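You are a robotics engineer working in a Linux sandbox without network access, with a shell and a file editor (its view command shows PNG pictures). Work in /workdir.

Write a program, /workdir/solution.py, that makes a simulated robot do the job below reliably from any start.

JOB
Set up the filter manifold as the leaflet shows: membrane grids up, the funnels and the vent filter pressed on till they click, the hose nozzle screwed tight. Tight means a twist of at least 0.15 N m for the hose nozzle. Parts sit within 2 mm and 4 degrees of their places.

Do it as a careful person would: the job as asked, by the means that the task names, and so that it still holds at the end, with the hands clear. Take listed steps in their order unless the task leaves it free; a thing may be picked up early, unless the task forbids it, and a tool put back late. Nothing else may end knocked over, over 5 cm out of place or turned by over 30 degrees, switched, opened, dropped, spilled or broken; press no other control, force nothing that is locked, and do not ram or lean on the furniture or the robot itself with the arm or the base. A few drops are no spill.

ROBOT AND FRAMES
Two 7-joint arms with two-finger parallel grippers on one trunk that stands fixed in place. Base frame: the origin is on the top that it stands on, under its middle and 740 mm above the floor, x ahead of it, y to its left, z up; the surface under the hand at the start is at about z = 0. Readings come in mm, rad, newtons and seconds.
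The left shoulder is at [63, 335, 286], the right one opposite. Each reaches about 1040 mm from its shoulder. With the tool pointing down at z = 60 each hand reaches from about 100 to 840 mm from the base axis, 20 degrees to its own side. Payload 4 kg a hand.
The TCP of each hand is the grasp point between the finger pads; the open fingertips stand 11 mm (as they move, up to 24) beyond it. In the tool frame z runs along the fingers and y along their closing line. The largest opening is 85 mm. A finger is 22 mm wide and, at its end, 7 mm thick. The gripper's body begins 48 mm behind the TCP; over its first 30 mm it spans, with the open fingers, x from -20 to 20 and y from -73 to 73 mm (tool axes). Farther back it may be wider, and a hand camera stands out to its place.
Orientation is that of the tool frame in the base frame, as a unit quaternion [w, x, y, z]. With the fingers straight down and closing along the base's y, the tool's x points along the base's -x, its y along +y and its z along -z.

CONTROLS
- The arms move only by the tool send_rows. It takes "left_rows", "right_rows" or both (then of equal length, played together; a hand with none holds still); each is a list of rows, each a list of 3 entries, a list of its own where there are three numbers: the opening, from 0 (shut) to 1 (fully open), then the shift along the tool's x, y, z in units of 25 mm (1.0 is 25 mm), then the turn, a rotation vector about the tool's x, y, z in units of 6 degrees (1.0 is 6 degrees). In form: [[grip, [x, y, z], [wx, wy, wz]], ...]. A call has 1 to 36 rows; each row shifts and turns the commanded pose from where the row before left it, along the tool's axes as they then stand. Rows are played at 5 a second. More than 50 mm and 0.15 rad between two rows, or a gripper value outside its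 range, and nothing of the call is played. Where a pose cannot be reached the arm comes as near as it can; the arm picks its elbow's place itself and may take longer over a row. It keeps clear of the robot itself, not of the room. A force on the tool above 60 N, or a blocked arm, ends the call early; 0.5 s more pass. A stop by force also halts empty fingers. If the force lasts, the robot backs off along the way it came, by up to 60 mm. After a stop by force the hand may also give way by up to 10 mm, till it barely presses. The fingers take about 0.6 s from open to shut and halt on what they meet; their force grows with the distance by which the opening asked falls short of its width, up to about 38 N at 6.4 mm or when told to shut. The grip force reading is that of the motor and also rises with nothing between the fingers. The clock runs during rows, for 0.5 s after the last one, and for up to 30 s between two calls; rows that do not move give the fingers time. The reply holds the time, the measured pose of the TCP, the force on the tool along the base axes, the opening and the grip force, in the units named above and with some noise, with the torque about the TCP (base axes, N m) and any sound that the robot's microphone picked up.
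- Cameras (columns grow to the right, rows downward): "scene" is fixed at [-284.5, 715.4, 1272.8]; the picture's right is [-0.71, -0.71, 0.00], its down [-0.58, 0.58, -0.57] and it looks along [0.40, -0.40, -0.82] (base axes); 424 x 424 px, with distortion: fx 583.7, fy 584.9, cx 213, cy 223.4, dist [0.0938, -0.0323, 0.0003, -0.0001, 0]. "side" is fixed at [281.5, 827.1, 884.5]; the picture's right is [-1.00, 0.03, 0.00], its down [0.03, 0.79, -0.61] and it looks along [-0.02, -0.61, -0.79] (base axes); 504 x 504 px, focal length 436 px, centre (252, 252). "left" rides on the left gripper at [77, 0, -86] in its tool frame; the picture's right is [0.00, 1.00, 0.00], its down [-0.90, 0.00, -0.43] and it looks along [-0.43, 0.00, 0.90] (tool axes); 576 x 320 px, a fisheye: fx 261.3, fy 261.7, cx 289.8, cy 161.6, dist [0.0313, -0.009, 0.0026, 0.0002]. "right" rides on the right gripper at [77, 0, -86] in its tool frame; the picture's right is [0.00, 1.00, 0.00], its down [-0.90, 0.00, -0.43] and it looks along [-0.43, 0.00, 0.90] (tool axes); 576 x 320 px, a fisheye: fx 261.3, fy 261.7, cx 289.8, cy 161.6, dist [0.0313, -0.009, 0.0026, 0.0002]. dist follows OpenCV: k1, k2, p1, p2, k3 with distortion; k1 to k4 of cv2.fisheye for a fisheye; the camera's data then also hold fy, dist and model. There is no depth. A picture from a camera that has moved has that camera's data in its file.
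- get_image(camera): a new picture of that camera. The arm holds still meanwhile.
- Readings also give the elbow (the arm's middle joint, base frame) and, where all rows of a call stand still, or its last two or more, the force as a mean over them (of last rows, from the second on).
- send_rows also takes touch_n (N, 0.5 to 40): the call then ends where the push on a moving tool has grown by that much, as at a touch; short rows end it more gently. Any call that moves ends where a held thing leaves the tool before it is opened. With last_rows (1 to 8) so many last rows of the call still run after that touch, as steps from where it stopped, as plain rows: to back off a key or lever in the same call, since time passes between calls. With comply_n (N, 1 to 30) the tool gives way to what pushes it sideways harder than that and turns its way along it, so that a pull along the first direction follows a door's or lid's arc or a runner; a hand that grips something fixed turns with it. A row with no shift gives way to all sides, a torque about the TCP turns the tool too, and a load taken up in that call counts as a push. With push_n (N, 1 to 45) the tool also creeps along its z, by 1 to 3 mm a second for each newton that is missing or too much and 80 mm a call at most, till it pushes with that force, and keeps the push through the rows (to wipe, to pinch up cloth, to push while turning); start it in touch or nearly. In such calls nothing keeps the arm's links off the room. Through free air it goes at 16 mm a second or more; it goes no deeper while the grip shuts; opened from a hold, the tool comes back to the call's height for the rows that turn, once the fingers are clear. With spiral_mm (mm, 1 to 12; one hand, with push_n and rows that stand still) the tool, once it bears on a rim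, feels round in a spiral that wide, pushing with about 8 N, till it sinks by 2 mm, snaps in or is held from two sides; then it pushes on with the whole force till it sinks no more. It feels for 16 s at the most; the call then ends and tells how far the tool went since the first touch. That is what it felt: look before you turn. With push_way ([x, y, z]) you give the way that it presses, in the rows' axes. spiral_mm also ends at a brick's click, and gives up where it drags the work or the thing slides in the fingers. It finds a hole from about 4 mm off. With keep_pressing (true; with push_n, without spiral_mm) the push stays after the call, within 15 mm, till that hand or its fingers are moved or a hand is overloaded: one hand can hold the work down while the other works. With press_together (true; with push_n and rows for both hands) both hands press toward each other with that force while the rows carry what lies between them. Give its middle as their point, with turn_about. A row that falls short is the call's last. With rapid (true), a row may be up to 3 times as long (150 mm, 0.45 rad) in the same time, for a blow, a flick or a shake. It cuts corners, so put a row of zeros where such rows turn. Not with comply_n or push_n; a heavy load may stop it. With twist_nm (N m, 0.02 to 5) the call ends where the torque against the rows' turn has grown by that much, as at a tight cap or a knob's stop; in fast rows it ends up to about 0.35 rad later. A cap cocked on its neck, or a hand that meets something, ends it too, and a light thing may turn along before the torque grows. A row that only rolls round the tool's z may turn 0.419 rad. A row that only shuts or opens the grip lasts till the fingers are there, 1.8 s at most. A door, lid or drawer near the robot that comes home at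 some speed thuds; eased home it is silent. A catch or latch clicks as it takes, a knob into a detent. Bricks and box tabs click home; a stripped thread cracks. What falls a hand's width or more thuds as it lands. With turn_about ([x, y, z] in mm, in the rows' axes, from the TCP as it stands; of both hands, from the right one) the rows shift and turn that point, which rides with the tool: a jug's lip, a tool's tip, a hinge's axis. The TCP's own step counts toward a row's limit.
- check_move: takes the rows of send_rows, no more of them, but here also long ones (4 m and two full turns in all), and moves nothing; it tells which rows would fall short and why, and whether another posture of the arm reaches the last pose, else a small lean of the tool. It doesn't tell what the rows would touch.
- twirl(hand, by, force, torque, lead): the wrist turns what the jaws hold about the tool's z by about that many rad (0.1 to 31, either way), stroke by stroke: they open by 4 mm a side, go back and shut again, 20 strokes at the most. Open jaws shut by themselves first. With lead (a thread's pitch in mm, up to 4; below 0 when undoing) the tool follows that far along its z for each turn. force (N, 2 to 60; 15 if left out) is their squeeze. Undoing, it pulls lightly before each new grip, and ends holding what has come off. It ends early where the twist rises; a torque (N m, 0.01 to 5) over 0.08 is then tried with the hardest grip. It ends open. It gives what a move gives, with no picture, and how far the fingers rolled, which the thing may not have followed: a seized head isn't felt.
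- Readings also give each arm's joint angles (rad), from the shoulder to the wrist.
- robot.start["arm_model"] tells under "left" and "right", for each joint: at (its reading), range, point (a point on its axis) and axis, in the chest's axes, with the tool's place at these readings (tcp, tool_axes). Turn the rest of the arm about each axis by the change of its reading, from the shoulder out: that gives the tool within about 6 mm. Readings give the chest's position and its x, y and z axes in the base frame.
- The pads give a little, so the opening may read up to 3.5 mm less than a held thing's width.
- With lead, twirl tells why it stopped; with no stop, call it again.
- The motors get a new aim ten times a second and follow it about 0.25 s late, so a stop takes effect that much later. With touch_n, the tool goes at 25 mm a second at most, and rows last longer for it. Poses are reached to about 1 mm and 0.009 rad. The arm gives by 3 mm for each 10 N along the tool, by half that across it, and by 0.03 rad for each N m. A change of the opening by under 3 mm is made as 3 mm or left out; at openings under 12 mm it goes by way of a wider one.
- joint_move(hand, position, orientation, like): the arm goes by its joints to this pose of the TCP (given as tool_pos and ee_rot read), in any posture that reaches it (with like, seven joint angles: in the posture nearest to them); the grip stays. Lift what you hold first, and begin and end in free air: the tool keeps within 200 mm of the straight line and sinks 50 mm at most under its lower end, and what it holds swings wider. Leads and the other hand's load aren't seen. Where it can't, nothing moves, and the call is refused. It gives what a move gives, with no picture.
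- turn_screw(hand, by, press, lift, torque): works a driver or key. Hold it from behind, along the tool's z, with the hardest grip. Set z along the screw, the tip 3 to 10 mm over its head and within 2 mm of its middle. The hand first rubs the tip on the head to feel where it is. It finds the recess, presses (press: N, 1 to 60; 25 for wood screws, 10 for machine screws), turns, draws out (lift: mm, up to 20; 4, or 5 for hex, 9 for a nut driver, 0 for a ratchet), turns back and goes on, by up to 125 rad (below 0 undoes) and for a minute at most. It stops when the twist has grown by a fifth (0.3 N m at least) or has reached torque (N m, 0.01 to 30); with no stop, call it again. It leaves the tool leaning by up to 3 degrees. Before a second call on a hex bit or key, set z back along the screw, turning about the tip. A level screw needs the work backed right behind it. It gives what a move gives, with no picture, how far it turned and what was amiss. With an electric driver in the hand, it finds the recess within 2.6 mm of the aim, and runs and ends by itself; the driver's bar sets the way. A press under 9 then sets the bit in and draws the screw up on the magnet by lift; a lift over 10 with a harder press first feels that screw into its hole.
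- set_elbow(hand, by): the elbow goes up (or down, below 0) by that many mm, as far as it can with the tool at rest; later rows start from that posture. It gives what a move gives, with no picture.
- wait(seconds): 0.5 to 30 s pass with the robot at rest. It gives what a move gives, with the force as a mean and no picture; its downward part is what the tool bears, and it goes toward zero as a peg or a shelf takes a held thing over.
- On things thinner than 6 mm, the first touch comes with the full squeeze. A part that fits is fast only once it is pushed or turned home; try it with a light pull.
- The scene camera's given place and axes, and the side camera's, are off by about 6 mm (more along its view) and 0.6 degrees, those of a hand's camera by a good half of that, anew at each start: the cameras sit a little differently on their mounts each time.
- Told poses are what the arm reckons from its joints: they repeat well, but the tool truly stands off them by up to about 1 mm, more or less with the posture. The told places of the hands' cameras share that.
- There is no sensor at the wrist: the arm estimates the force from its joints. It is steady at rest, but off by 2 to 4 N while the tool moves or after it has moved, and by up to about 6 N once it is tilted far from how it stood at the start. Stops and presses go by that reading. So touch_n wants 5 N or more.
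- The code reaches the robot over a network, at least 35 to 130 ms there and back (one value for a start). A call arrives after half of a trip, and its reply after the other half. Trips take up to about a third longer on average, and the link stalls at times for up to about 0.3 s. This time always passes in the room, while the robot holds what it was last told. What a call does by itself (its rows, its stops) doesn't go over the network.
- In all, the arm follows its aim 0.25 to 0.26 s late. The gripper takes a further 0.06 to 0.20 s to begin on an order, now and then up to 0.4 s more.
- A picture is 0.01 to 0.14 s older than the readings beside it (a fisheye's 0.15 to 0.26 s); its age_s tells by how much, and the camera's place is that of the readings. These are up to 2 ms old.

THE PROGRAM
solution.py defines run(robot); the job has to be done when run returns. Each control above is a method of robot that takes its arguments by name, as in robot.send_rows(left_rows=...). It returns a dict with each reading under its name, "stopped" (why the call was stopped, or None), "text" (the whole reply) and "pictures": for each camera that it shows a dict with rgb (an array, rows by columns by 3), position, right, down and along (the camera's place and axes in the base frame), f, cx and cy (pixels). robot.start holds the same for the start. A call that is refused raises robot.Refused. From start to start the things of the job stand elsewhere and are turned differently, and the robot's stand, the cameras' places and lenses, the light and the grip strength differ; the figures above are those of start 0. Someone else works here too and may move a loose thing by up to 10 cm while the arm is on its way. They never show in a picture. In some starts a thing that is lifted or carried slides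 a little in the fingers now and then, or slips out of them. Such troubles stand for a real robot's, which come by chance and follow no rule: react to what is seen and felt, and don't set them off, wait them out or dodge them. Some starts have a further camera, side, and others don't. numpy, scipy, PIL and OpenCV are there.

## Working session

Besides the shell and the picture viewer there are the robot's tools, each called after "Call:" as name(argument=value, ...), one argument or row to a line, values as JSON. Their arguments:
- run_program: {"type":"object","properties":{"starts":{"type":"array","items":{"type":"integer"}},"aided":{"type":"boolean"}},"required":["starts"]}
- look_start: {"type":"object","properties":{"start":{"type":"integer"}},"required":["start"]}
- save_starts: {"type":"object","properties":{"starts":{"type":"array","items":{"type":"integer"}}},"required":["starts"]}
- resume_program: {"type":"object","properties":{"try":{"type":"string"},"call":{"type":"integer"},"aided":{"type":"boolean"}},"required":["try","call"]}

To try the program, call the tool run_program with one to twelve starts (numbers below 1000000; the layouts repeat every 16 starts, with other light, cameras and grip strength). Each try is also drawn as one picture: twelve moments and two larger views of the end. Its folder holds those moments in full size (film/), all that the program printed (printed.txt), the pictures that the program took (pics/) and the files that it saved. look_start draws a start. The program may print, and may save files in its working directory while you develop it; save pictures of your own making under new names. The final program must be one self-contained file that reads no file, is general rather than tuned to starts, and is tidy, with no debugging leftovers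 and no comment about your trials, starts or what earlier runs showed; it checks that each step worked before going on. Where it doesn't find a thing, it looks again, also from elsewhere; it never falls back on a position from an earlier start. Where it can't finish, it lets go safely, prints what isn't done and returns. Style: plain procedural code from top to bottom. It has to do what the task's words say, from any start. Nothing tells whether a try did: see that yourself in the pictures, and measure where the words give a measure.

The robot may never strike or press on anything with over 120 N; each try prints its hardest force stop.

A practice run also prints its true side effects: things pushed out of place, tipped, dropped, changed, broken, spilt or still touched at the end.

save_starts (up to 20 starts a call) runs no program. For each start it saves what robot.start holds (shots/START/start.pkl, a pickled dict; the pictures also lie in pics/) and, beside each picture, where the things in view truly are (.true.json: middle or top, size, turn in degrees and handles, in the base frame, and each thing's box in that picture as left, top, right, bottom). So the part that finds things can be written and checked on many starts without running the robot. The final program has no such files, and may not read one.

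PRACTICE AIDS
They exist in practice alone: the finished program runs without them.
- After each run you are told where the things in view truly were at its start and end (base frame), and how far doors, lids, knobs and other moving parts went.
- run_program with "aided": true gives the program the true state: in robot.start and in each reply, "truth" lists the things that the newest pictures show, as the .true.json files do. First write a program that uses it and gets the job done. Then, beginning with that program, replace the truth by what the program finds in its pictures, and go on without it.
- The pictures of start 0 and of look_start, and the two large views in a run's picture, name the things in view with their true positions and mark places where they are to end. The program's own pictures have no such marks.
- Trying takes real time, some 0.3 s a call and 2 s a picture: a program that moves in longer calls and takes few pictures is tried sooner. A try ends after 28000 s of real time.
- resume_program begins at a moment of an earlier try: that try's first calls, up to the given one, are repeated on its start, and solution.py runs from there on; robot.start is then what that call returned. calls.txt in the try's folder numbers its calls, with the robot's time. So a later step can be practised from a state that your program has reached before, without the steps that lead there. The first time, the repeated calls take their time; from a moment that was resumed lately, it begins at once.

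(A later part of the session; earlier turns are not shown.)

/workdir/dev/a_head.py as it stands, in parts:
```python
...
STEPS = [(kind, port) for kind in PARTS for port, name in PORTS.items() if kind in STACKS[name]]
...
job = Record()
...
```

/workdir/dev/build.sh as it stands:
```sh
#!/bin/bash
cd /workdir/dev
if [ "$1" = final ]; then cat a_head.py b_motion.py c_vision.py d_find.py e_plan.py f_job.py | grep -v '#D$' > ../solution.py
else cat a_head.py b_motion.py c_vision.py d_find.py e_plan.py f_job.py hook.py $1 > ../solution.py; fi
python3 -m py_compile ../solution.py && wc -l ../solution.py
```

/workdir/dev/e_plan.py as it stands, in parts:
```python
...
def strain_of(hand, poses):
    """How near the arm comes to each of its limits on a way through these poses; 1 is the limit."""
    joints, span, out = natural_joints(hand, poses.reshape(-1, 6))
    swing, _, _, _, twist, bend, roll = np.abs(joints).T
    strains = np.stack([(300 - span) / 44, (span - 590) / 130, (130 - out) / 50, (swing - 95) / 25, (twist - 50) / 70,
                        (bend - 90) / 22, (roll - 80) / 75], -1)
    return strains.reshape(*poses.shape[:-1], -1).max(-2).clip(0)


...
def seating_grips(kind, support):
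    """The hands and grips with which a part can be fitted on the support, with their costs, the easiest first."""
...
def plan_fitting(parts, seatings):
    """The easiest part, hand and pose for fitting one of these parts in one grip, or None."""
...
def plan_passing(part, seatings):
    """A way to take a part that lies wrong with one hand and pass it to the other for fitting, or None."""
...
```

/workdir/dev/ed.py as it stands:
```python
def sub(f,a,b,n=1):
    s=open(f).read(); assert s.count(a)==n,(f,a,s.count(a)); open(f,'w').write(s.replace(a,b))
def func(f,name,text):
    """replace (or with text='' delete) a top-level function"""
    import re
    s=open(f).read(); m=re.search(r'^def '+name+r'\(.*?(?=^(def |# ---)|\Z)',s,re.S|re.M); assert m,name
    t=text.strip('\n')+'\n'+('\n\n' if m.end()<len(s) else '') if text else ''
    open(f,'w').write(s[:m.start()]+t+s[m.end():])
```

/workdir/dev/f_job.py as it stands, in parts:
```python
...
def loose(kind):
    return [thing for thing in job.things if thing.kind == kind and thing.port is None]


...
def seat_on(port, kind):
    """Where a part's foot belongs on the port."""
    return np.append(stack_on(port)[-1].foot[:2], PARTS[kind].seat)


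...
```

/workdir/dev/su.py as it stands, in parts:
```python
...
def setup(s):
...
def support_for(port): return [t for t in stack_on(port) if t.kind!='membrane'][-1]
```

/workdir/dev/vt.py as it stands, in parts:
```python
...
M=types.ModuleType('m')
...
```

```bash
cd /workdir/dev && cat t35.py; echo ------; cat t37.py; echo -----; cat su.py; echo ----; cat t23.py; echo; cat vt.py; cat digest.py; ls ../runs | tail -30; ls ../shots
```

```text
from su import *
from collections import Counter
M.say=lambda *a: None
seed=int(sys.argv[1]); rng=np.random.default_rng(seed); N=int(sys.argv[2]); C=Counter(); t0=time.time()
def classify(part,seatings):
    if plan_fitting([part],seatings): return 'fit'
    if plan_passing(part,seatings): return 'pass'
    if abs(part.axis[2])<.7 and plan_fitting([part],standing_grips(part.kind)): return 'stand'
    if plan_clearing(part): return 'clear'
for n in range(N):
    s=int(rng.integers(16)); setup(s)
    k=int(rng.integers(len(STEPS))); kind,port=STEPS[k]
    for kk,pp in STEPS[:k]:
        p=loose(kk)[0]; p.foot=seat_on(pp,kk); p.port=pp; job.things=[t for t in job.things if t is not p]+[p]
    p=loose(kind)[0]; forget(p)
    while True:
        R=rests_of(kind)[1 if PARTS[kind].stands else 0:]
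        tilts=sorted({round(a[2],2) for a,h in R}); tl=tilts[rng.integers(len(tilts))]; R=[r for r in R if round(r[0][2],2)==tl]
        a,h=R[rng.integers(len(R))]
        c=port_place(port)+np.append(rng.normal(0,70,2),0); foot=np.append((c-middle_of(kind)*a)[:2],h)
        if room_round(hull_of(kind,foot,a)+UP).min()>0 and room_round((foot+middle_of(kind)*a)[None]).min()>0: break
    part=Record(kind=kind,foot=foot,axis=a,port=None); job.things.append(part)
    seat=seating_grips(kind,support_for(port)); r=[classify(part,seat)]
    local=(centre_of(part)-port_place(0))@turn_about_z(job.manifold[2])
    for _ in range(3):
        if r[-1]: break
        t1=time.time(); pl=plan_shoving(part); r[-1]='shove%d(%.0fs)'%(np.linalg.norm(pl.shift),time.time()-t1) if pl else 'NONE'
        if not pl: break
        part.foot=part.foot+pl.shift*(1-3/np.linalg.norm(pl.shift)); r.append(classify(part,seat))
    C[r[0][:5]]+=1
    if r[0] not in ('fit','pass'): print(s,kind,port,'tilt',round(angle_between(a,UP)),local.round(),centre_of(part)[:2].round(),r,flush=True)
print(C,time.time()-t0)
------
# collect hemmed-in cases once
from su import *
M.say=lambda *a: None
seed=int(sys.argv[1]); rng=np.random.default_rng(seed); N=int(sys.argv[2]); out=[]; t0=time.time(); n=0
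while time.time()-t0<N:
    n+=1
    s=int(rng.integers(16)); setup(s)
    k=int(rng.integers(len(STEPS))); kind,port=STEPS[k]
    for kk,pp in STEPS[:k]:
        p=loose(kk)[0]; p.foot=seat_on(pp,kk); p.port=pp; job.things=[t for t in job.things if t is not p]+[p]
    p=loose(kind)[0]; forget(p)
    while True:
        R=rests_of(kind)[1 if PARTS[kind].stands else 0:]
        tilts=sorted({round(a[2],2) for a,h in R}); tl=tilts[rng.integers(len(tilts))]; R=[r for r in R if round(r[0][2],2)==tl]
        a,h=R[rng.integers(len(R))]
        c=port_place(port)+np.append(rng.normal(0,80,2),0); foot=np.append((c-middle_of(kind)*a)[:2],h)
        H=hull_of(kind,foot,a); H=np.linspace(H,np.roll(H,24,0),6)
        if room_round(H+UP).min()>0 and room_round((foot+middle_of(kind)*a)[None]).min()>0: break
    part=Record(kind=kind,foot=foot,axis=a,port=None); job.things.append(part)
    seat=seating_grips(kind,support_for(port))
    if not (plan_fitting([part],seat) or plan_passing(part,seat)): out.append((s,port,pickle.dumps({k:v for k,v in vars(job).items()})))
pickle.dump(out,open(f'/tmp/hem{seed}.pkl','wb')); print(n,len(out))
-----
from vt import *
_C={}
def setup(s):
    T=truth(s); m=[t for t in T if 'manif' in t['name']][0]; job.manifold=np.array([*m['centre'][:2],m['yaw']+180])
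    if not os.path.exists(f'/tmp/leaf{s}.pkl'):
        V=[l[2]['truth'] for l in slog(s+16,9 if s<8 else 10) if l[0]=='get_image']; lt=[t for v in V for t in v if t['name']=='leaflet'][0]
        pickle.dump(lt,open(f'/tmp/leaf{s}.pkl','wb'))
    lt=pickle.load(open(f'/tmp/leaf{s}.pkl','rb'))
    job.leaflet=np.array([*(np.array(lt['centre'])-96.5*heading(lt['yaw']+90))[:2],lt['yaw']+90])
    job.things=[Record(kind=NAME[t['name']],foot=np.array([*t['centre'][:2],PARTS[NAME[t['name']]].stands]),axis=UP,port=None) for t in T if t['name'] in NAME]
    job.stands=[]; job.refused=[]; note_stands()
    job.things+=[Record(kind=k,foot=port_place(o),axis=UP,port=o) for o,k in PORTS.items()]
def support_for(port): return [t for t in stack_on(port) if t.kind!='membrane'][-1]
----
from vt import *
rng=np.random.default_rng(0); P=rng.uniform(-80,80,(5,6))*[1,1,1,2,1,2]; print(np.abs(pose_of(P[:,:3],axes_of(P))-P).max(), pose_of(P[0,:3],axes_of(P[0]))-P[0])
out=[]
M.say=lambda *a: out.append(a)
for run in sys.argv[1:]:
  for d in sorted(glob.glob(f'/workdir/runs/{run}*')):
    run=d.split('/')[-1]; L=getlog(run); set_mount(run)
    V=[]
    for i,l in enumerate(L):
        if l[0]=='get_image':
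            V.append(i)
            if len(V)==6: break
    V=[mkview(L,i) for i in V]
    job.things=[Record(kind=kind, foot=port_place(port), axis=UP, port=port) for port, kind in PORTS.items()]
    out.clear()
    for kind in ('bung', 'hose nozzle', 'vent filter', 'membrane', 'filter base', 'funnel'): note_parts(V,kind)
    T=truth(int(run.split('start')[1])%16)
    s=[]
    for k in PARTS:
        e=[min(np.linalg.norm(np.array(t['centre'][:2])-p.foot[:2]) for t in T if NAME.get(t['name'])==k) for p in loose(k)]
        s.append(f"{k[:3]} n{len(e)} s{min([p.score for p in loose(k)],default=0):.2f} e{max(e,default=0):.0f}")
    print(run,' | '.join(s))

import sys,types,time
from common import *
M=types.ModuleType('m')
for f in ('a_head','b_motion','c_vision','d_find','e_plan','f_job'):
    if os.path.exists(f'/workdir/dev/{f}.py'): exec(compile(open(f'/workdir/dev/{f}.py').read(),f,'exec'),M.__dict__)
globals().update({k:v for k,v in M.__dict__.items() if not k.startswith('__')})
np.set_printoptions(precision=2,suppress=True,linewidth=200)
job.mount={h:np.zeros(6) for h in HANDS}
NAME={'rubber bung':'bung','membrane disc':'membrane','filter funnel':'funnel','filter base':'filter base','vent filter':'vent filter','hose nozzle':'hose nozzle'}
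def mkview(L,i):
    l=L[i]; h=l[1]['camera']; r=next(x[2] for x in L[i::-1] if h+'_tool_pos' in x[2])
    v=view_of(l[2]['pictures'][h],h,pose_of(np.array(r[h+'_tool_pos'],float),Rotation.from_quat(np.roll(r[h+'_ee_rot'],-1)).as_matrix()),r[h+'_grip_width'])
    v.truth=l[2].get('truth'); v.raw=l[2]['pictures'][h]['rgb']; v.i=i; return v
def views_of(L): return [mkview(L,i) for i,l in enumerate(L) if l[0]=='get_image']
def draw(v,items,z=3,half=None,mask=True):
    im=v.raw.astype(np.float32)
    if mask: im=im*np.where(v.free,1,.7)[...,None]+np.where(v.free,0,40)[...,None]*[1,0,1]
    im=np.ascontiguousarray(cv2.resize(im,None,fx=z,fy=z,interpolation=cv2.INTER_CUBIC).clip(0,255).astype(np.uint8))
    for k,f,a in items:
        p,n=edges_of(v,k,f,a); uv=(project(v,f+p)+.5)*z-.5
        for q in uv: cv2.circle(im,tuple(int(c) for c in np.rint(q)),1,(0,255,0),-1)
    if half:
        c=np.rint(uv.mean(0)).astype(int) if len(items)==1 else np.rint((project(v,items[0][1])+.5)*z).astype(int); im=np.pad(im,((half,half),(half,half),(0,0))); c=np.clip(c,0,[576*z,320*z]); im=im[c[1]:c[1]+2*half,c[0]:c[0]+2*half]
    return im
def _say(*a): print(*[np.round(x,2) if isinstance(x,(float,np.ndarray)) else x for x in a])
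M.say=_say
def getlog(run):
    return pickle.load(open(glob.glob(f'/workdir/runs/{run}*/log.pkl')[0],'rb'))
def near_truth(v,kind,p):
    T=[t for t in v.truth or [] if NAME.get(t['name'])==kind]
    return min(T,key=lambda t:np.linalg.norm(np.array(t['centre'])-p)) if T else None
import re
def set_mount(run):
    l=open(glob.glob(f'/workdir/runs/{run}*/said.txt')[0]).read().split('manifold')[1].split('\n')[0]
    n=[float(x) for x in re.findall(r'-?\d+\.?\d*',l)]
    job.manifold=np.array(n[:3]); job.mount={'left':np.array(n[3:9]),'right':np.array(n[9:15])}; job.leaflet=np.array(n[15:18])
def said(run,word):
    return [(int(l[:4])-1,l) for l in open(glob.glob(f'/workdir/runs/{run}*/said.txt')[0]) if word in l]
import sys,glob,re
for f in sorted(sum([glob.glob(f'/workdir/runs/{a}*/said.txt') for a in sys.argv[1:]],[])):
    print('==',f.split('/')[-2]); head=None; first=None
    for l in open(f):
        l=l.rstrip(); w=l.split(); 
        if len(w)<2: continue
        n=[float(x) for x in re.findall(r'-?\d+\.?\d*',l[4:])]
        if first is None: first=w[0]
        if l[5]!=' ': 
            head=l
            if 'None' in l or ' pass ' in l: print(l[:150]); head=None
            continue
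        k=w[1]; show=True
        if k=='noted': show=w[0]!=first
        elif k=='sight': show=max(map(abs,n[3:5]))>4.5 or n[6]<.5
        elif k=='hold': show=max(map(abs,n[0:3]))>3.2 or abs(n[3])>4.5 or n[6]<.4 or (len(n)>11 and max(map(abs,n[9:12]))>2.6)
        elif k=='support': show=max(map(abs,n[0:2]))>3 or n[3]<.5
        elif k=='lowered': show=abs(n[2])>1.9
        elif k=='seat': show=abs(n[2])>1.2 or n[3]>2.5 or n[4]<.6 or max(map(abs,n[0:2]))>3.5
        elif k=='grid': show=4.5<n[0]<11
        elif k=='pressed': show='False' in l
        elif k in('shut','press','carry','screwed'): show=False
        if show:
            if head: print(head[:110]); head=None
            print(l[:150])
011_start32
012_start32
013_start32
013_start41
014_start33
014_start34
014_start35
014_start36
014_start37
014_start38
014_start39
014_start40
015_start40
016_start42
016_start43
016_start44
016_start45
017_start48
017_start49
017_start50
017_start51
018_start52
018_start53
018_start54
019_start53
020_start55
020_start56
021_start55
022_start55
023_start55
0
1
10
11
12
13
14
15
2
3
4
5
6
7
8
9
```

```bash
cd /workdir/dev && export OMP_NUM_THREADS=1 OPENBLAS_NUM_THREADS=1 && cat > t40.py <<'E'
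from su import *
M.say=lambda *a: None
for s in map(int,sys.argv[1:]):
    setup(s); out=[]
    for kind,port in STEPS:
        seat=seating_grips(kind,support_for(port)); pl=plan_fitting(loose(kind),seat)
        if pl is None:
            pl=plan_passing(loose(kind)[-1],seat); out.append(f'{kind[:3]}:PASS' if pl else f'{kind[:3]}:NONE'); p=loose(kind)[-1]
        else: out.append(f"{kind[:3]}:{pl.hand[0]}{pl.note[2]:.0f}/{pl.note[4]:.0f}"); p=pl.part
        p.foot=seat_on(port,kind); p.port=port; job.things=[t for t in job.things if t is not p]+[p]
    print(s,' '.join(out),flush=True)
E
(python3 t40.py 0 1 2 3 4 5 6 7 > /tmp/a.txt &) ; python3 t40.py 8 9 10 11 12 13 14 15; sleep 5; cat /tmp/a.txt
```

```text
8 hos:r0/0 ven:l-16/2 bun:l0/0 bun:l-8/1 bun:l-32/4 fil:l0/0 fil:l0/0 fil:l-8/1 mem:r0/0 mem:r0/0 mem:r0/0 fun:l0/0 fun:r-8/1 fun:l24/4
9 hos:r-32/5 ven:r16/2 bun:r-16/2 bun:r0/1 bun:r-16/3 fil:l0/1 fil:l0/1 fil:l-4/1 mem:r-16/2 mem:r0/0 mem:r-8/1 fun:r-8/1 fun:r-16/2 fun:r-32/5
10 hos:l0/0 ven:l-16/2 bun:r8/1 bun:l-24/2 bun:r24/2 fil:l0/0 fil:l0/0 fil:l0/0 mem:r0/0 mem:r0/0 mem:r0/0 fun:r0/0 fun:l8/1 fun:r-32/4
11 hos:l0/0 ven:l-24/3 bun:r-8/2 bun:r-16/3 bun:r24/3 fil:l0/0 fil:l0/1 fil:l-4/1 mem:r0/0 mem:r0/0 mem:r0/0 fun:l8/1 fun:r-16/2 fun:l-16/3
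12 hos:r-16/2 ven:r8/2 bun:r-16/2 bun:l0/0 bun:r0/0 fil:l16/2 fil:l0/0 fil:l0/0 mem:r-8/1 mem:r0/0 mem:r0/0 fun:r0/0 fun:r-8/1 fun:r-16/2
13 hos:l0/0 ven:l-8/1 bun:l0/0 bun:l-8/1 bun:l-32/4 fil:l0/0 fil:l0/0 fil:l-8/1 mem:r0/0 mem:l0/0 mem:l0/1 fun:l0/0 fun:l0/0 fun:l8/2
14 hos:r0/0 ven:l-16/2 bun:l0/0 bun:l0/0 bun:l-24/2 fil:l0/0 fil:l0/0 fil:l0/0 mem:r0/0 mem:r0/0 mem:r0/0 fun:l0/1 fun:l0/1 fun:l-16/3
15 hos:r0/0 ven:l-24/3 bun:l0/0 bun:l-4/1 bun:l-16/2 fil:l0/0 fil:l0/0 fil:l-8/1 mem:r0/0 mem:r0/0 mem:r0/0 fun:l0/0 fun:l0/0 fun:l16/3
0 hos:r0/0 ven:l-16/2 bun:l-4/1 bun:l-16/2 bun:l-32/4 fil:l0/0 fil:l0/0 fil:l-8/1 mem:r0/0 mem:r0/0 mem:r0/0 fun:l0/0 fun:r-16/2 fun:l-16/2
1 hos:l8/2 ven:l-24/2 bun:r-8/1 bun:r0/0 bun:r-8/2 fil:l0/0 fil:l-4/1 fil:l-8/1 mem:r0/0 mem:r0/0 mem:r0/0 fun:r0/0 fun:r-16/2 fun:l24/3
2 hos:r0/0 ven:l-16/2 bun:l-8/1 bun:l-24/3 bun:r-32/5 fil:l0/0 fil:l0/0 fil:l0/1 mem:r0/0 mem:r0/0 mem:r0/0 fun:l0/0 fun:l0/0 fun:l0/1
3 hos:l16/2 ven:r-16/3 bun:r-8/1 bun:r0/0 bun:l-16/2 fil:l0/0 fil:l0/0 fil:l0/0 mem:r0/0 mem:r0/0 mem:r0/0 fun:r-8/1 fun:r-16/2 fun:r-24/3
4 hos:l0/1 ven:l-4/1 bun:l-16/2 bun:l-16/2 bun:r-24/3 fil:l0/0 fil:l0/0 fil:l0/0 mem:r0/0 mem:r0/1 mem:r0/0 fun:l16/2 fun:r-16/2 fun:l-16/3
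5 hos:l0/0 ven:l-24/3 bun:l-8/1 bun:l-24/2 bun:l-24/3 fil:l0/0 fil:l-4/1 fil:l-16/2 mem:r0/0 mem:r0/0 mem:r0/2 fun:l0/0 fun:l0/0 fun:l-16/3
6 hos:r0/0 ven:l-16/2 bun:l-4/1 bun:l-24/3 bun:l-32/4 fil:l0/0 fil:l0/0 fil:l-8/1 mem:r0/0 mem:r0/1 mem:r-8/1 fun:l0/0 fun:l0/0 fun:l16/3
7 hos:l0/0 ven:l-16/2 bun:l0/0 bun:l-8/1 bun:l-24/3 fil:l0/0 fil:l-8/1 fil:l-16/2 mem:r0/0 mem:r0/0 mem:r8/2 fun:l0/0 fun:l0/0 fun:l0/1
```

```bash
cd /workdir/runs && cat 023_start55/printed.txt | head -60; cat 022_start55/printed.txt | head -40
```

```text
straight [237. 460. 381.  29.  -0.   0.] [ 161   13 -163  104    4   89    6] [-36. -13.   0. 104.   0.  89.   7.]
fell short
went [249. 441. 277.  60.  32.  -0.] [ -93  -52 -151   42  -17   58  -10] [ 80.  50.   0.  42.  13.  57. -24.]
None
went [ 299. -110.  320.   -0.    8.    0.] [ 56  -1   7 106   6  70 -50] [ 48.  -1.   0. 106.   6.  70. -50.]
None
went [ 64. 144. 307.  19.  32.   0.] [  99   22  -15   89   39   76 -106] [ 110.   21.    0.   89.   34.   73. -102.]
None
went [ 300. -330.  319.   -0.    8.   -0.] [ 62 -24  39 118  19  75 -30] [  1. -15.   0. 117.   1.  70.  -1.]
fell short
went [254. 125. 321.  86. -24.  -0.] [ 75  46  14  40  -1 118  23] [ 71.  46.   0.  39.   7. 118.  18.]
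None
went [ 269. -539.  320.   -0.    8.    0.] [ 16 -13  56 111   6  70  38] [-52.  -5.  -0. 109.  -7.  71.  53.]
None
went [249. 201. 320.   0.  -0.  -0.] [ 60  39 -24  52  15  92 -78] [ 70.  37.   0.  52.  -0.  91. -70.]
None
went [ 130. -600.  320.  -70.    8.    0.] [-21 -16  42 114  12  70 -10] [-77.  -9.  -0. 113.  -1.  68.   7.]
   4   REFUSED joint_move it found no way there; nothing moved [161 13 -163 104 4 89 6]
   4   swing refused [237.5 460.0 380.0 28.5 0.00 0.00]
   4   straightened 175.3 [161 13 -163 104 4 89 6]
   6   REFUSED joint_move it found no way there; nothing moved [153 14 -154 104 6 89 3]
   6   swing refused [178.3 515.5 380.0 49.8 0.00 0.00]
   6   straightened 161.1 [153 14 -154 104 6 89 3]
  11   straightened 13.2 [-68 -13 1 104 0 89 -1]
  17   straightened -88.5 [74 -13 -2 104 0 89 -17]
calls 33 pics 0 cpu 0
ok right [ 214. -753.  380.  -70.    0.    0.] like [-70.  19.  -0.  70.  -0.  91.  -0.] -> [-69  19   2  70   0  91   1] None 
ok right [ 238. -819.  380.  -70.    0.    0.] like [-70.  30.  -0.  53.  -0.  97.   0.] -> [-70  30   0  53   0  97   0] None 
ok right [ 142. -556.  380.  -70.    0.    0.] like [-70. -10.  -0. 102.  -0.  88.  -0.] -> [-69 -10   1 102   0  88   0] None 
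ok right [ 214. -753.  380.  -70.    0.    0.] like [-70.  19.  -0.  70.  -0.  91.  -0.] -> [-67  19   4  70  -1  91   1] None 
refused left [500. 330. 400.   0.   0.   0.] like [-0. 18.  0. 68.  0. 94. -0.] [ 175   16 -175  106   -1   90   16] it found no way there; nothing moved
elbow -30 [258. 333. 380.  -7.   0.  -2.] [ 175   16 -175  106   -1   90   16] [ -5. -16.   0. 106.  -3.  90.  12.]
refused left [258. 333. 380.  -7.   0.  -2.] like [ -5. -16.   0. 106.  -3.  90.  12.] [ 175   16 -175  106   -1   90   16] it found no way there; nothing moved
out [285. 335. 382.  -6.   0.  -3.] [ 175   12 -176  103   -2   89   15] [ -5. -12.   0. 103.  -3.  89.  11.]
elbow 100 [286. 335. 382.  -6.   0.  -2.] [ 175   12 -176  103   -2   89   15] [ -5. -12.   0. 103.  -2.  89.  11.]
calls 9 pics 0 cpu 0
```

```bash
cd /workdir/dev && cat > /tmp/e1.py <<'E'
from ed import *
sub('e_plan.py','(swing - 95) / 25','(swing - 90) / 15')
E
PYTHONPATH=. python3 /tmp/e1.py && ./build.sh
```

```text
1724 ../solution.py
```

Call:
run_program(
  starts=[53,57,58,59],
  aided=true,
)

```text
start 53: the program ran to its end; ended at 1030 s after 567 calls; force stops 0; side effects: none; picture: runs/024_start53/film.png
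truly, at the start (base frame, mm): steel manifold middle [198.0, 162.0, 51.0], turned -94.0 degrees; rubber bung middle [181.0, 414.0, 15.0], turned -101.0 degrees; rubber bung middle [77.0, 493.0, 15.0], turned -75.0 degrees; rubber bung middle [178.0, 528.0, 15.0], turned -54.0 degrees; filter base middle [346.0, 591.0, 28.0], turned -118.0 degrees; filter base middle [316.0, 534.0, 28.0], turned -118.0 degrees; filter base middle [285.0, 476.0, 28.0], turned -118.0 degrees; membrane disc middle [304.0, -122.0, 25.0], turned -86.0 degrees; membrane disc middle [309.0, -187.0, 25.0], turned -86.0 degrees; membrane disc middle [314.0, -252.0, 25.0], turned -86.0 degrees; filter funnel middle [85.0, -105.0, 34.0], turned -71.0 degrees; filter funnel middle [216.0, -172.0, 34.0], turned -106.0 degrees; filter funnel middle [71.0, -222.0, 34.0], turned -70.0 degrees; vent filter middle [102.0, 583.0, 28.0], turned -98.0 degrees; hose nozzle middle [307.0, -38.0, 21.0], turned -60.0 degrees; leaflet middle [508.0, 148.0, 133.0], turned -91.0 degrees
truly, at the end (base frame, mm): steel manifold middle [198.0, 162.0, 51.0], turned -94.0 degrees; rubber bung middle [204.0, 262.0, 101.0], turned 136.0 degrees; rubber bung middle [197.0, 162.0, 101.0], turned -165.0 degrees; rubber bung middle [191.0, 63.0, 101.0], turned -107.0 degrees; filter base middle [191.0, 62.0, 111.0], turned 58.0 degrees; filter base middle [204.0, 261.0, 111.0], turned -148.0 degrees; filter base middle [197.0, 162.0, 111.0], turned 151.0 degrees; membrane disc middle [191.0, 62.0, 134.0], turned -161.0 degrees; membrane disc middle [197.0, 162.0, 134.0], turned 124.0 degrees; membrane disc middle [204.0, 262.0, 134.0], turned -7.0 degrees; filter funnel middle [191.0, 62.0, 161.0], turned 34.0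 degrees; filter funnel middle [197.0, 162.0, 161.0], turned 135.0 degrees; filter funnel middle [204.0, 261.0, 161.0], turned -70.0 degrees; vent filter middle [208.0, 327.0, 86.0], turned -54.0 degrees; hose nozzle middle [187.0, -2.0, 89.0], turned 0.0 degrees; vent block middle [102.0, 583.0, 9.0], turned -98.0 degrees
calls 566 pics 53 cpu 40

start 57: the program ran to its end; ended at 1099 s after 607 calls; force stops 0; side effects: none; picture: runs/024_start57/film.png
truly, at the start (base frame, mm): steel manifold middle [191.0, -135.0, 51.0], turned -96.0 degrees; rubber bung middle [83.0, 41.0, 15.0], turned -101.0 degrees; rubber bung middle [74.0, 180.0, 15.0], turned -126.0 degrees; rubber bung middle [174.0, 163.0, 15.0], turned -74.0 degrees; filter base middle [315.0, 282.0, 28.0], turned -101.0 degrees; filter base middle [302.0, 218.0, 28.0], turned -101.0 degrees; filter base middle [290.0, 154.0, 28.0], turned -101.0 degrees; membrane disc middle [288.0, -445.0, 25.0], turned -99.0 degrees; membrane disc middle [277.0, -509.0, 25.0], turned -99.0 degrees; membrane disc middle [266.0, -573.0, 25.0], turned -99.0 degrees; filter funnel middle [74.0, -424.0, 34.0], turned -85.0 degrees; filter funnel middle [160.0, -476.0, 34.0], turned -96.0 degrees; filter funnel middle [129.0, -624.0, 34.0], turned -107.0 degrees; vent filter middle [202.0, 325.0, 28.0], turned -67.0 degrees; hose nozzle middle [306.0, -310.0, 21.0], turned -75.0 degrees; leaflet middle [482.0, -253.0, 133.0], turned -98.0 degrees
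truly, at the end (base frame, mm): steel manifold middle [192.0, -135.0, 51.0], turned -96.0 degrees; rubber bung middle [202.0, -36.0, 101.0], turned -100.0 degrees; rubber bung middle [192.0, -135.0, 101.0], turned -46.0 degrees; rubber bung middle [182.0, -234.0, 101.0], turned -6.0 degrees; filter base middle [202.0, -36.0, 111.0], turned 138.0 degrees; filter base middle [192.0, -135.0, 111.0], turned -159.0 degrees; filter base middle [182.0, -234.0, 111.0], turned 19.0 degrees; membrane disc middle [181.0, -234.0, 134.0], turned 34.0 degrees; membrane disc middle [202.0, -36.0, 134.0], turned -102.0 degrees; membrane disc middle [192.0, -135.0, 134.0], turned 74.0 degrees; filter funnel middle [202.0, -36.0, 161.0], turned 124.0 degrees; filter funnel middle [192.0, -135.0, 161.0], turned -14.0 degrees; filter funnel middle [182.0, -234.0, 161.0], turned -76.0 degrees; vent filter middle [208.0, 29.0, 86.0], turned -83.0 degrees; hose nozzle middle [176.0, -299.0, 89.0], turned -179.0 degrees; membrane rest middle [277.0, -509.0, 11.0], turned -99.0 degrees
calls 608 pics 59 cpu 46

start 58: the program ran to its end; ended at 1169 s after 631 calls; force stops 0; side effects: none; picture: runs/024_start58/film.png
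truly, at the start (base frame, mm): steel manifold middle [217.0, 5.0, 51.0], turned -88.0 degrees; rubber bung middle [233.0, 267.0, 15.0], turned -67.0 degrees; rubber bung middle [195.0, 333.0, 15.0], turned -106.0 degrees; rubber bung middle [230.0, 392.0, 15.0], turned -90.0 degrees; filter base middle [325.0, 450.0, 28.0], turned -64.0 degrees; filter base middle [353.0, 391.0, 28.0], turned -64.0 degrees; filter base middle [381.0, 333.0, 28.0], turned -64.0 degrees; membrane disc middle [355.0, -292.0, 25.0], turned -76.0 degrees; membrane disc middle [371.0, -355.0, 25.0], turned -76.0 degrees; membrane disc middle [387.0, -418.0, 25.0], turned -76.0 degrees; filter funnel middle [348.0, -166.0, 34.0], turned -93.0 degrees; filter funnel middle [205.0, -258.0, 34.0], turned -99.0 degrees; filter funnel middle [179.0, -358.0, 34.0], turned -120.0 degrees; vent filter middle [217.0, 455.0, 28.0], turned -79.0 degrees; hose nozzle middle [396.0, -93.0, 21.0], turned -95.0 degrees; leaflet middle [555.0, -37.0, 133.0], turned -83.0 degrees
truly, at the end (base frame, mm): steel manifold middle [217.0, 5.0, 51.0], turned -88.0 degrees; rubber bung middle [220.0, -95.0, 101.0], turned -124.0 degrees; rubber bung middle [213.0, 104.0, 101.0], turned -157.0 degrees; rubber bung middle [216.0, 4.0, 101.0], turned -121.0 degrees; filter base middle [213.0, 105.0, 111.0], turned 161.0 degrees; filter base middle [216.0, 4.0, 111.0], turned 74.0 degrees; filter base middle [220.0, -95.0, 111.0], turned -119.0 degrees; membrane disc middle [216.0, 4.0, 134.0], turned -78.0 degrees; membrane disc middle [220.0, -95.0, 134.0], turned -151.0 degrees; membrane disc middle [213.0, 104.0, 134.0], turned -74.0 degrees; filter funnel middle [220.0, -95.0, 161.0], turned -93.0 degrees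; filter funnel middle [216.0, 4.0, 161.0], turned -144.0 degrees; filter funnel middle [213.0, 105.0, 161.0], turned 46.0 degrees; vent filter middle [210.0, 169.0, 86.0], turned 114.0 degrees; hose nozzle middle [223.0, -160.0, 89.0], turned -36.0 degrees; vent block middle [217.0, 455.0, 9.0], turned -79.0 degrees
calls 629 pics 57 cpu 48

start 59: the program ran to its end; ended at 1193 s after 648 calls; force stops 0; side effects: none; picture: runs/024_start59/film.png
truly, at the start (base frame, mm): steel manifold middle [230.0, -2.0, 51.0], turned -92.0 degrees; rubber bung middle [124.0, 228.0, 15.0], turned -96.0 degrees; rubber bung middle [173.0, 290.0, 15.0], turned -94.0 degrees; rubber bung middle [193.0, 370.0, 15.0], turned -85.0 degrees; filter base middle [327.0, 385.0, 28.0], turned -98.0 degrees; filter base middle [319.0, 320.0, 28.0], turned -98.0 degrees; filter base middle [310.0, 256.0, 28.0], turned -98.0 degrees; membrane disc middle [355.0, -285.0, 25.0], turned -89.0 degrees; membrane disc middle [356.0, -350.0, 25.0], turned -89.0 degrees; membrane disc middle [357.0, -415.0, 25.0], turned -89.0 degrees; filter funnel middle [265.0, -264.0, 34.0], turned -92.0 degrees; filter funnel middle [170.0, -293.0, 34.0], turned -75.0 degrees; filter funnel middle [224.0, -465.0, 34.0], turned -61.0 degrees; vent filter middle [125.0, 453.0, 28.0], turned -93.0 degrees; hose nozzle middle [359.0, -91.0, 21.0], turned -98.0 degrees; leaflet middle [555.0, -97.0, 133.0], turned -75.0 degrees
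truly, at the end (base frame, mm): steel manifold middle [231.0, -2.0, 51.0], turned -92.0 degrees; rubber bung middle [227.0, -102.0, 101.0], turned -70.0 degrees; rubber bung middle [230.0, -2.0, 101.0], turned -68.0 degrees; rubber bung middle [233.0, 98.0, 101.0], turned -63.0 degrees; filter base middle [227.0, -101.0, 111.0], turned 65.0 degrees; filter base middle [233.0, 98.0, 111.0], turned -99.0 degrees; filter base middle [230.0, -3.0, 111.0], turned -153.0 degrees; membrane disc middle [230.0, -3.0, 134.0], turned -84.0 degrees; membrane disc middle [227.0, -102.0, 134.0], turned -154.0 degrees; membrane disc middle [232.0, 97.0, 134.0], turned -89.0 degrees; filter funnel middle [227.0, -101.0, 161.0], turned 14.0 degrees; filter funnel middle [233.0, 98.0, 161.0], turned -74.0 degrees; filter funnel middle [230.0, -3.0, 161.0], turned 30.0 degrees; vent filter middle [236.0, 163.0, 86.0], turned 102.0 degrees; hose nozzle middle [225.0, -167.0, 89.0], turned -160.0 degrees; vent block middle [126.0, 453.0, 9.0], turned -93.0 degrees
calls 647 pics 59 cpu 54
```

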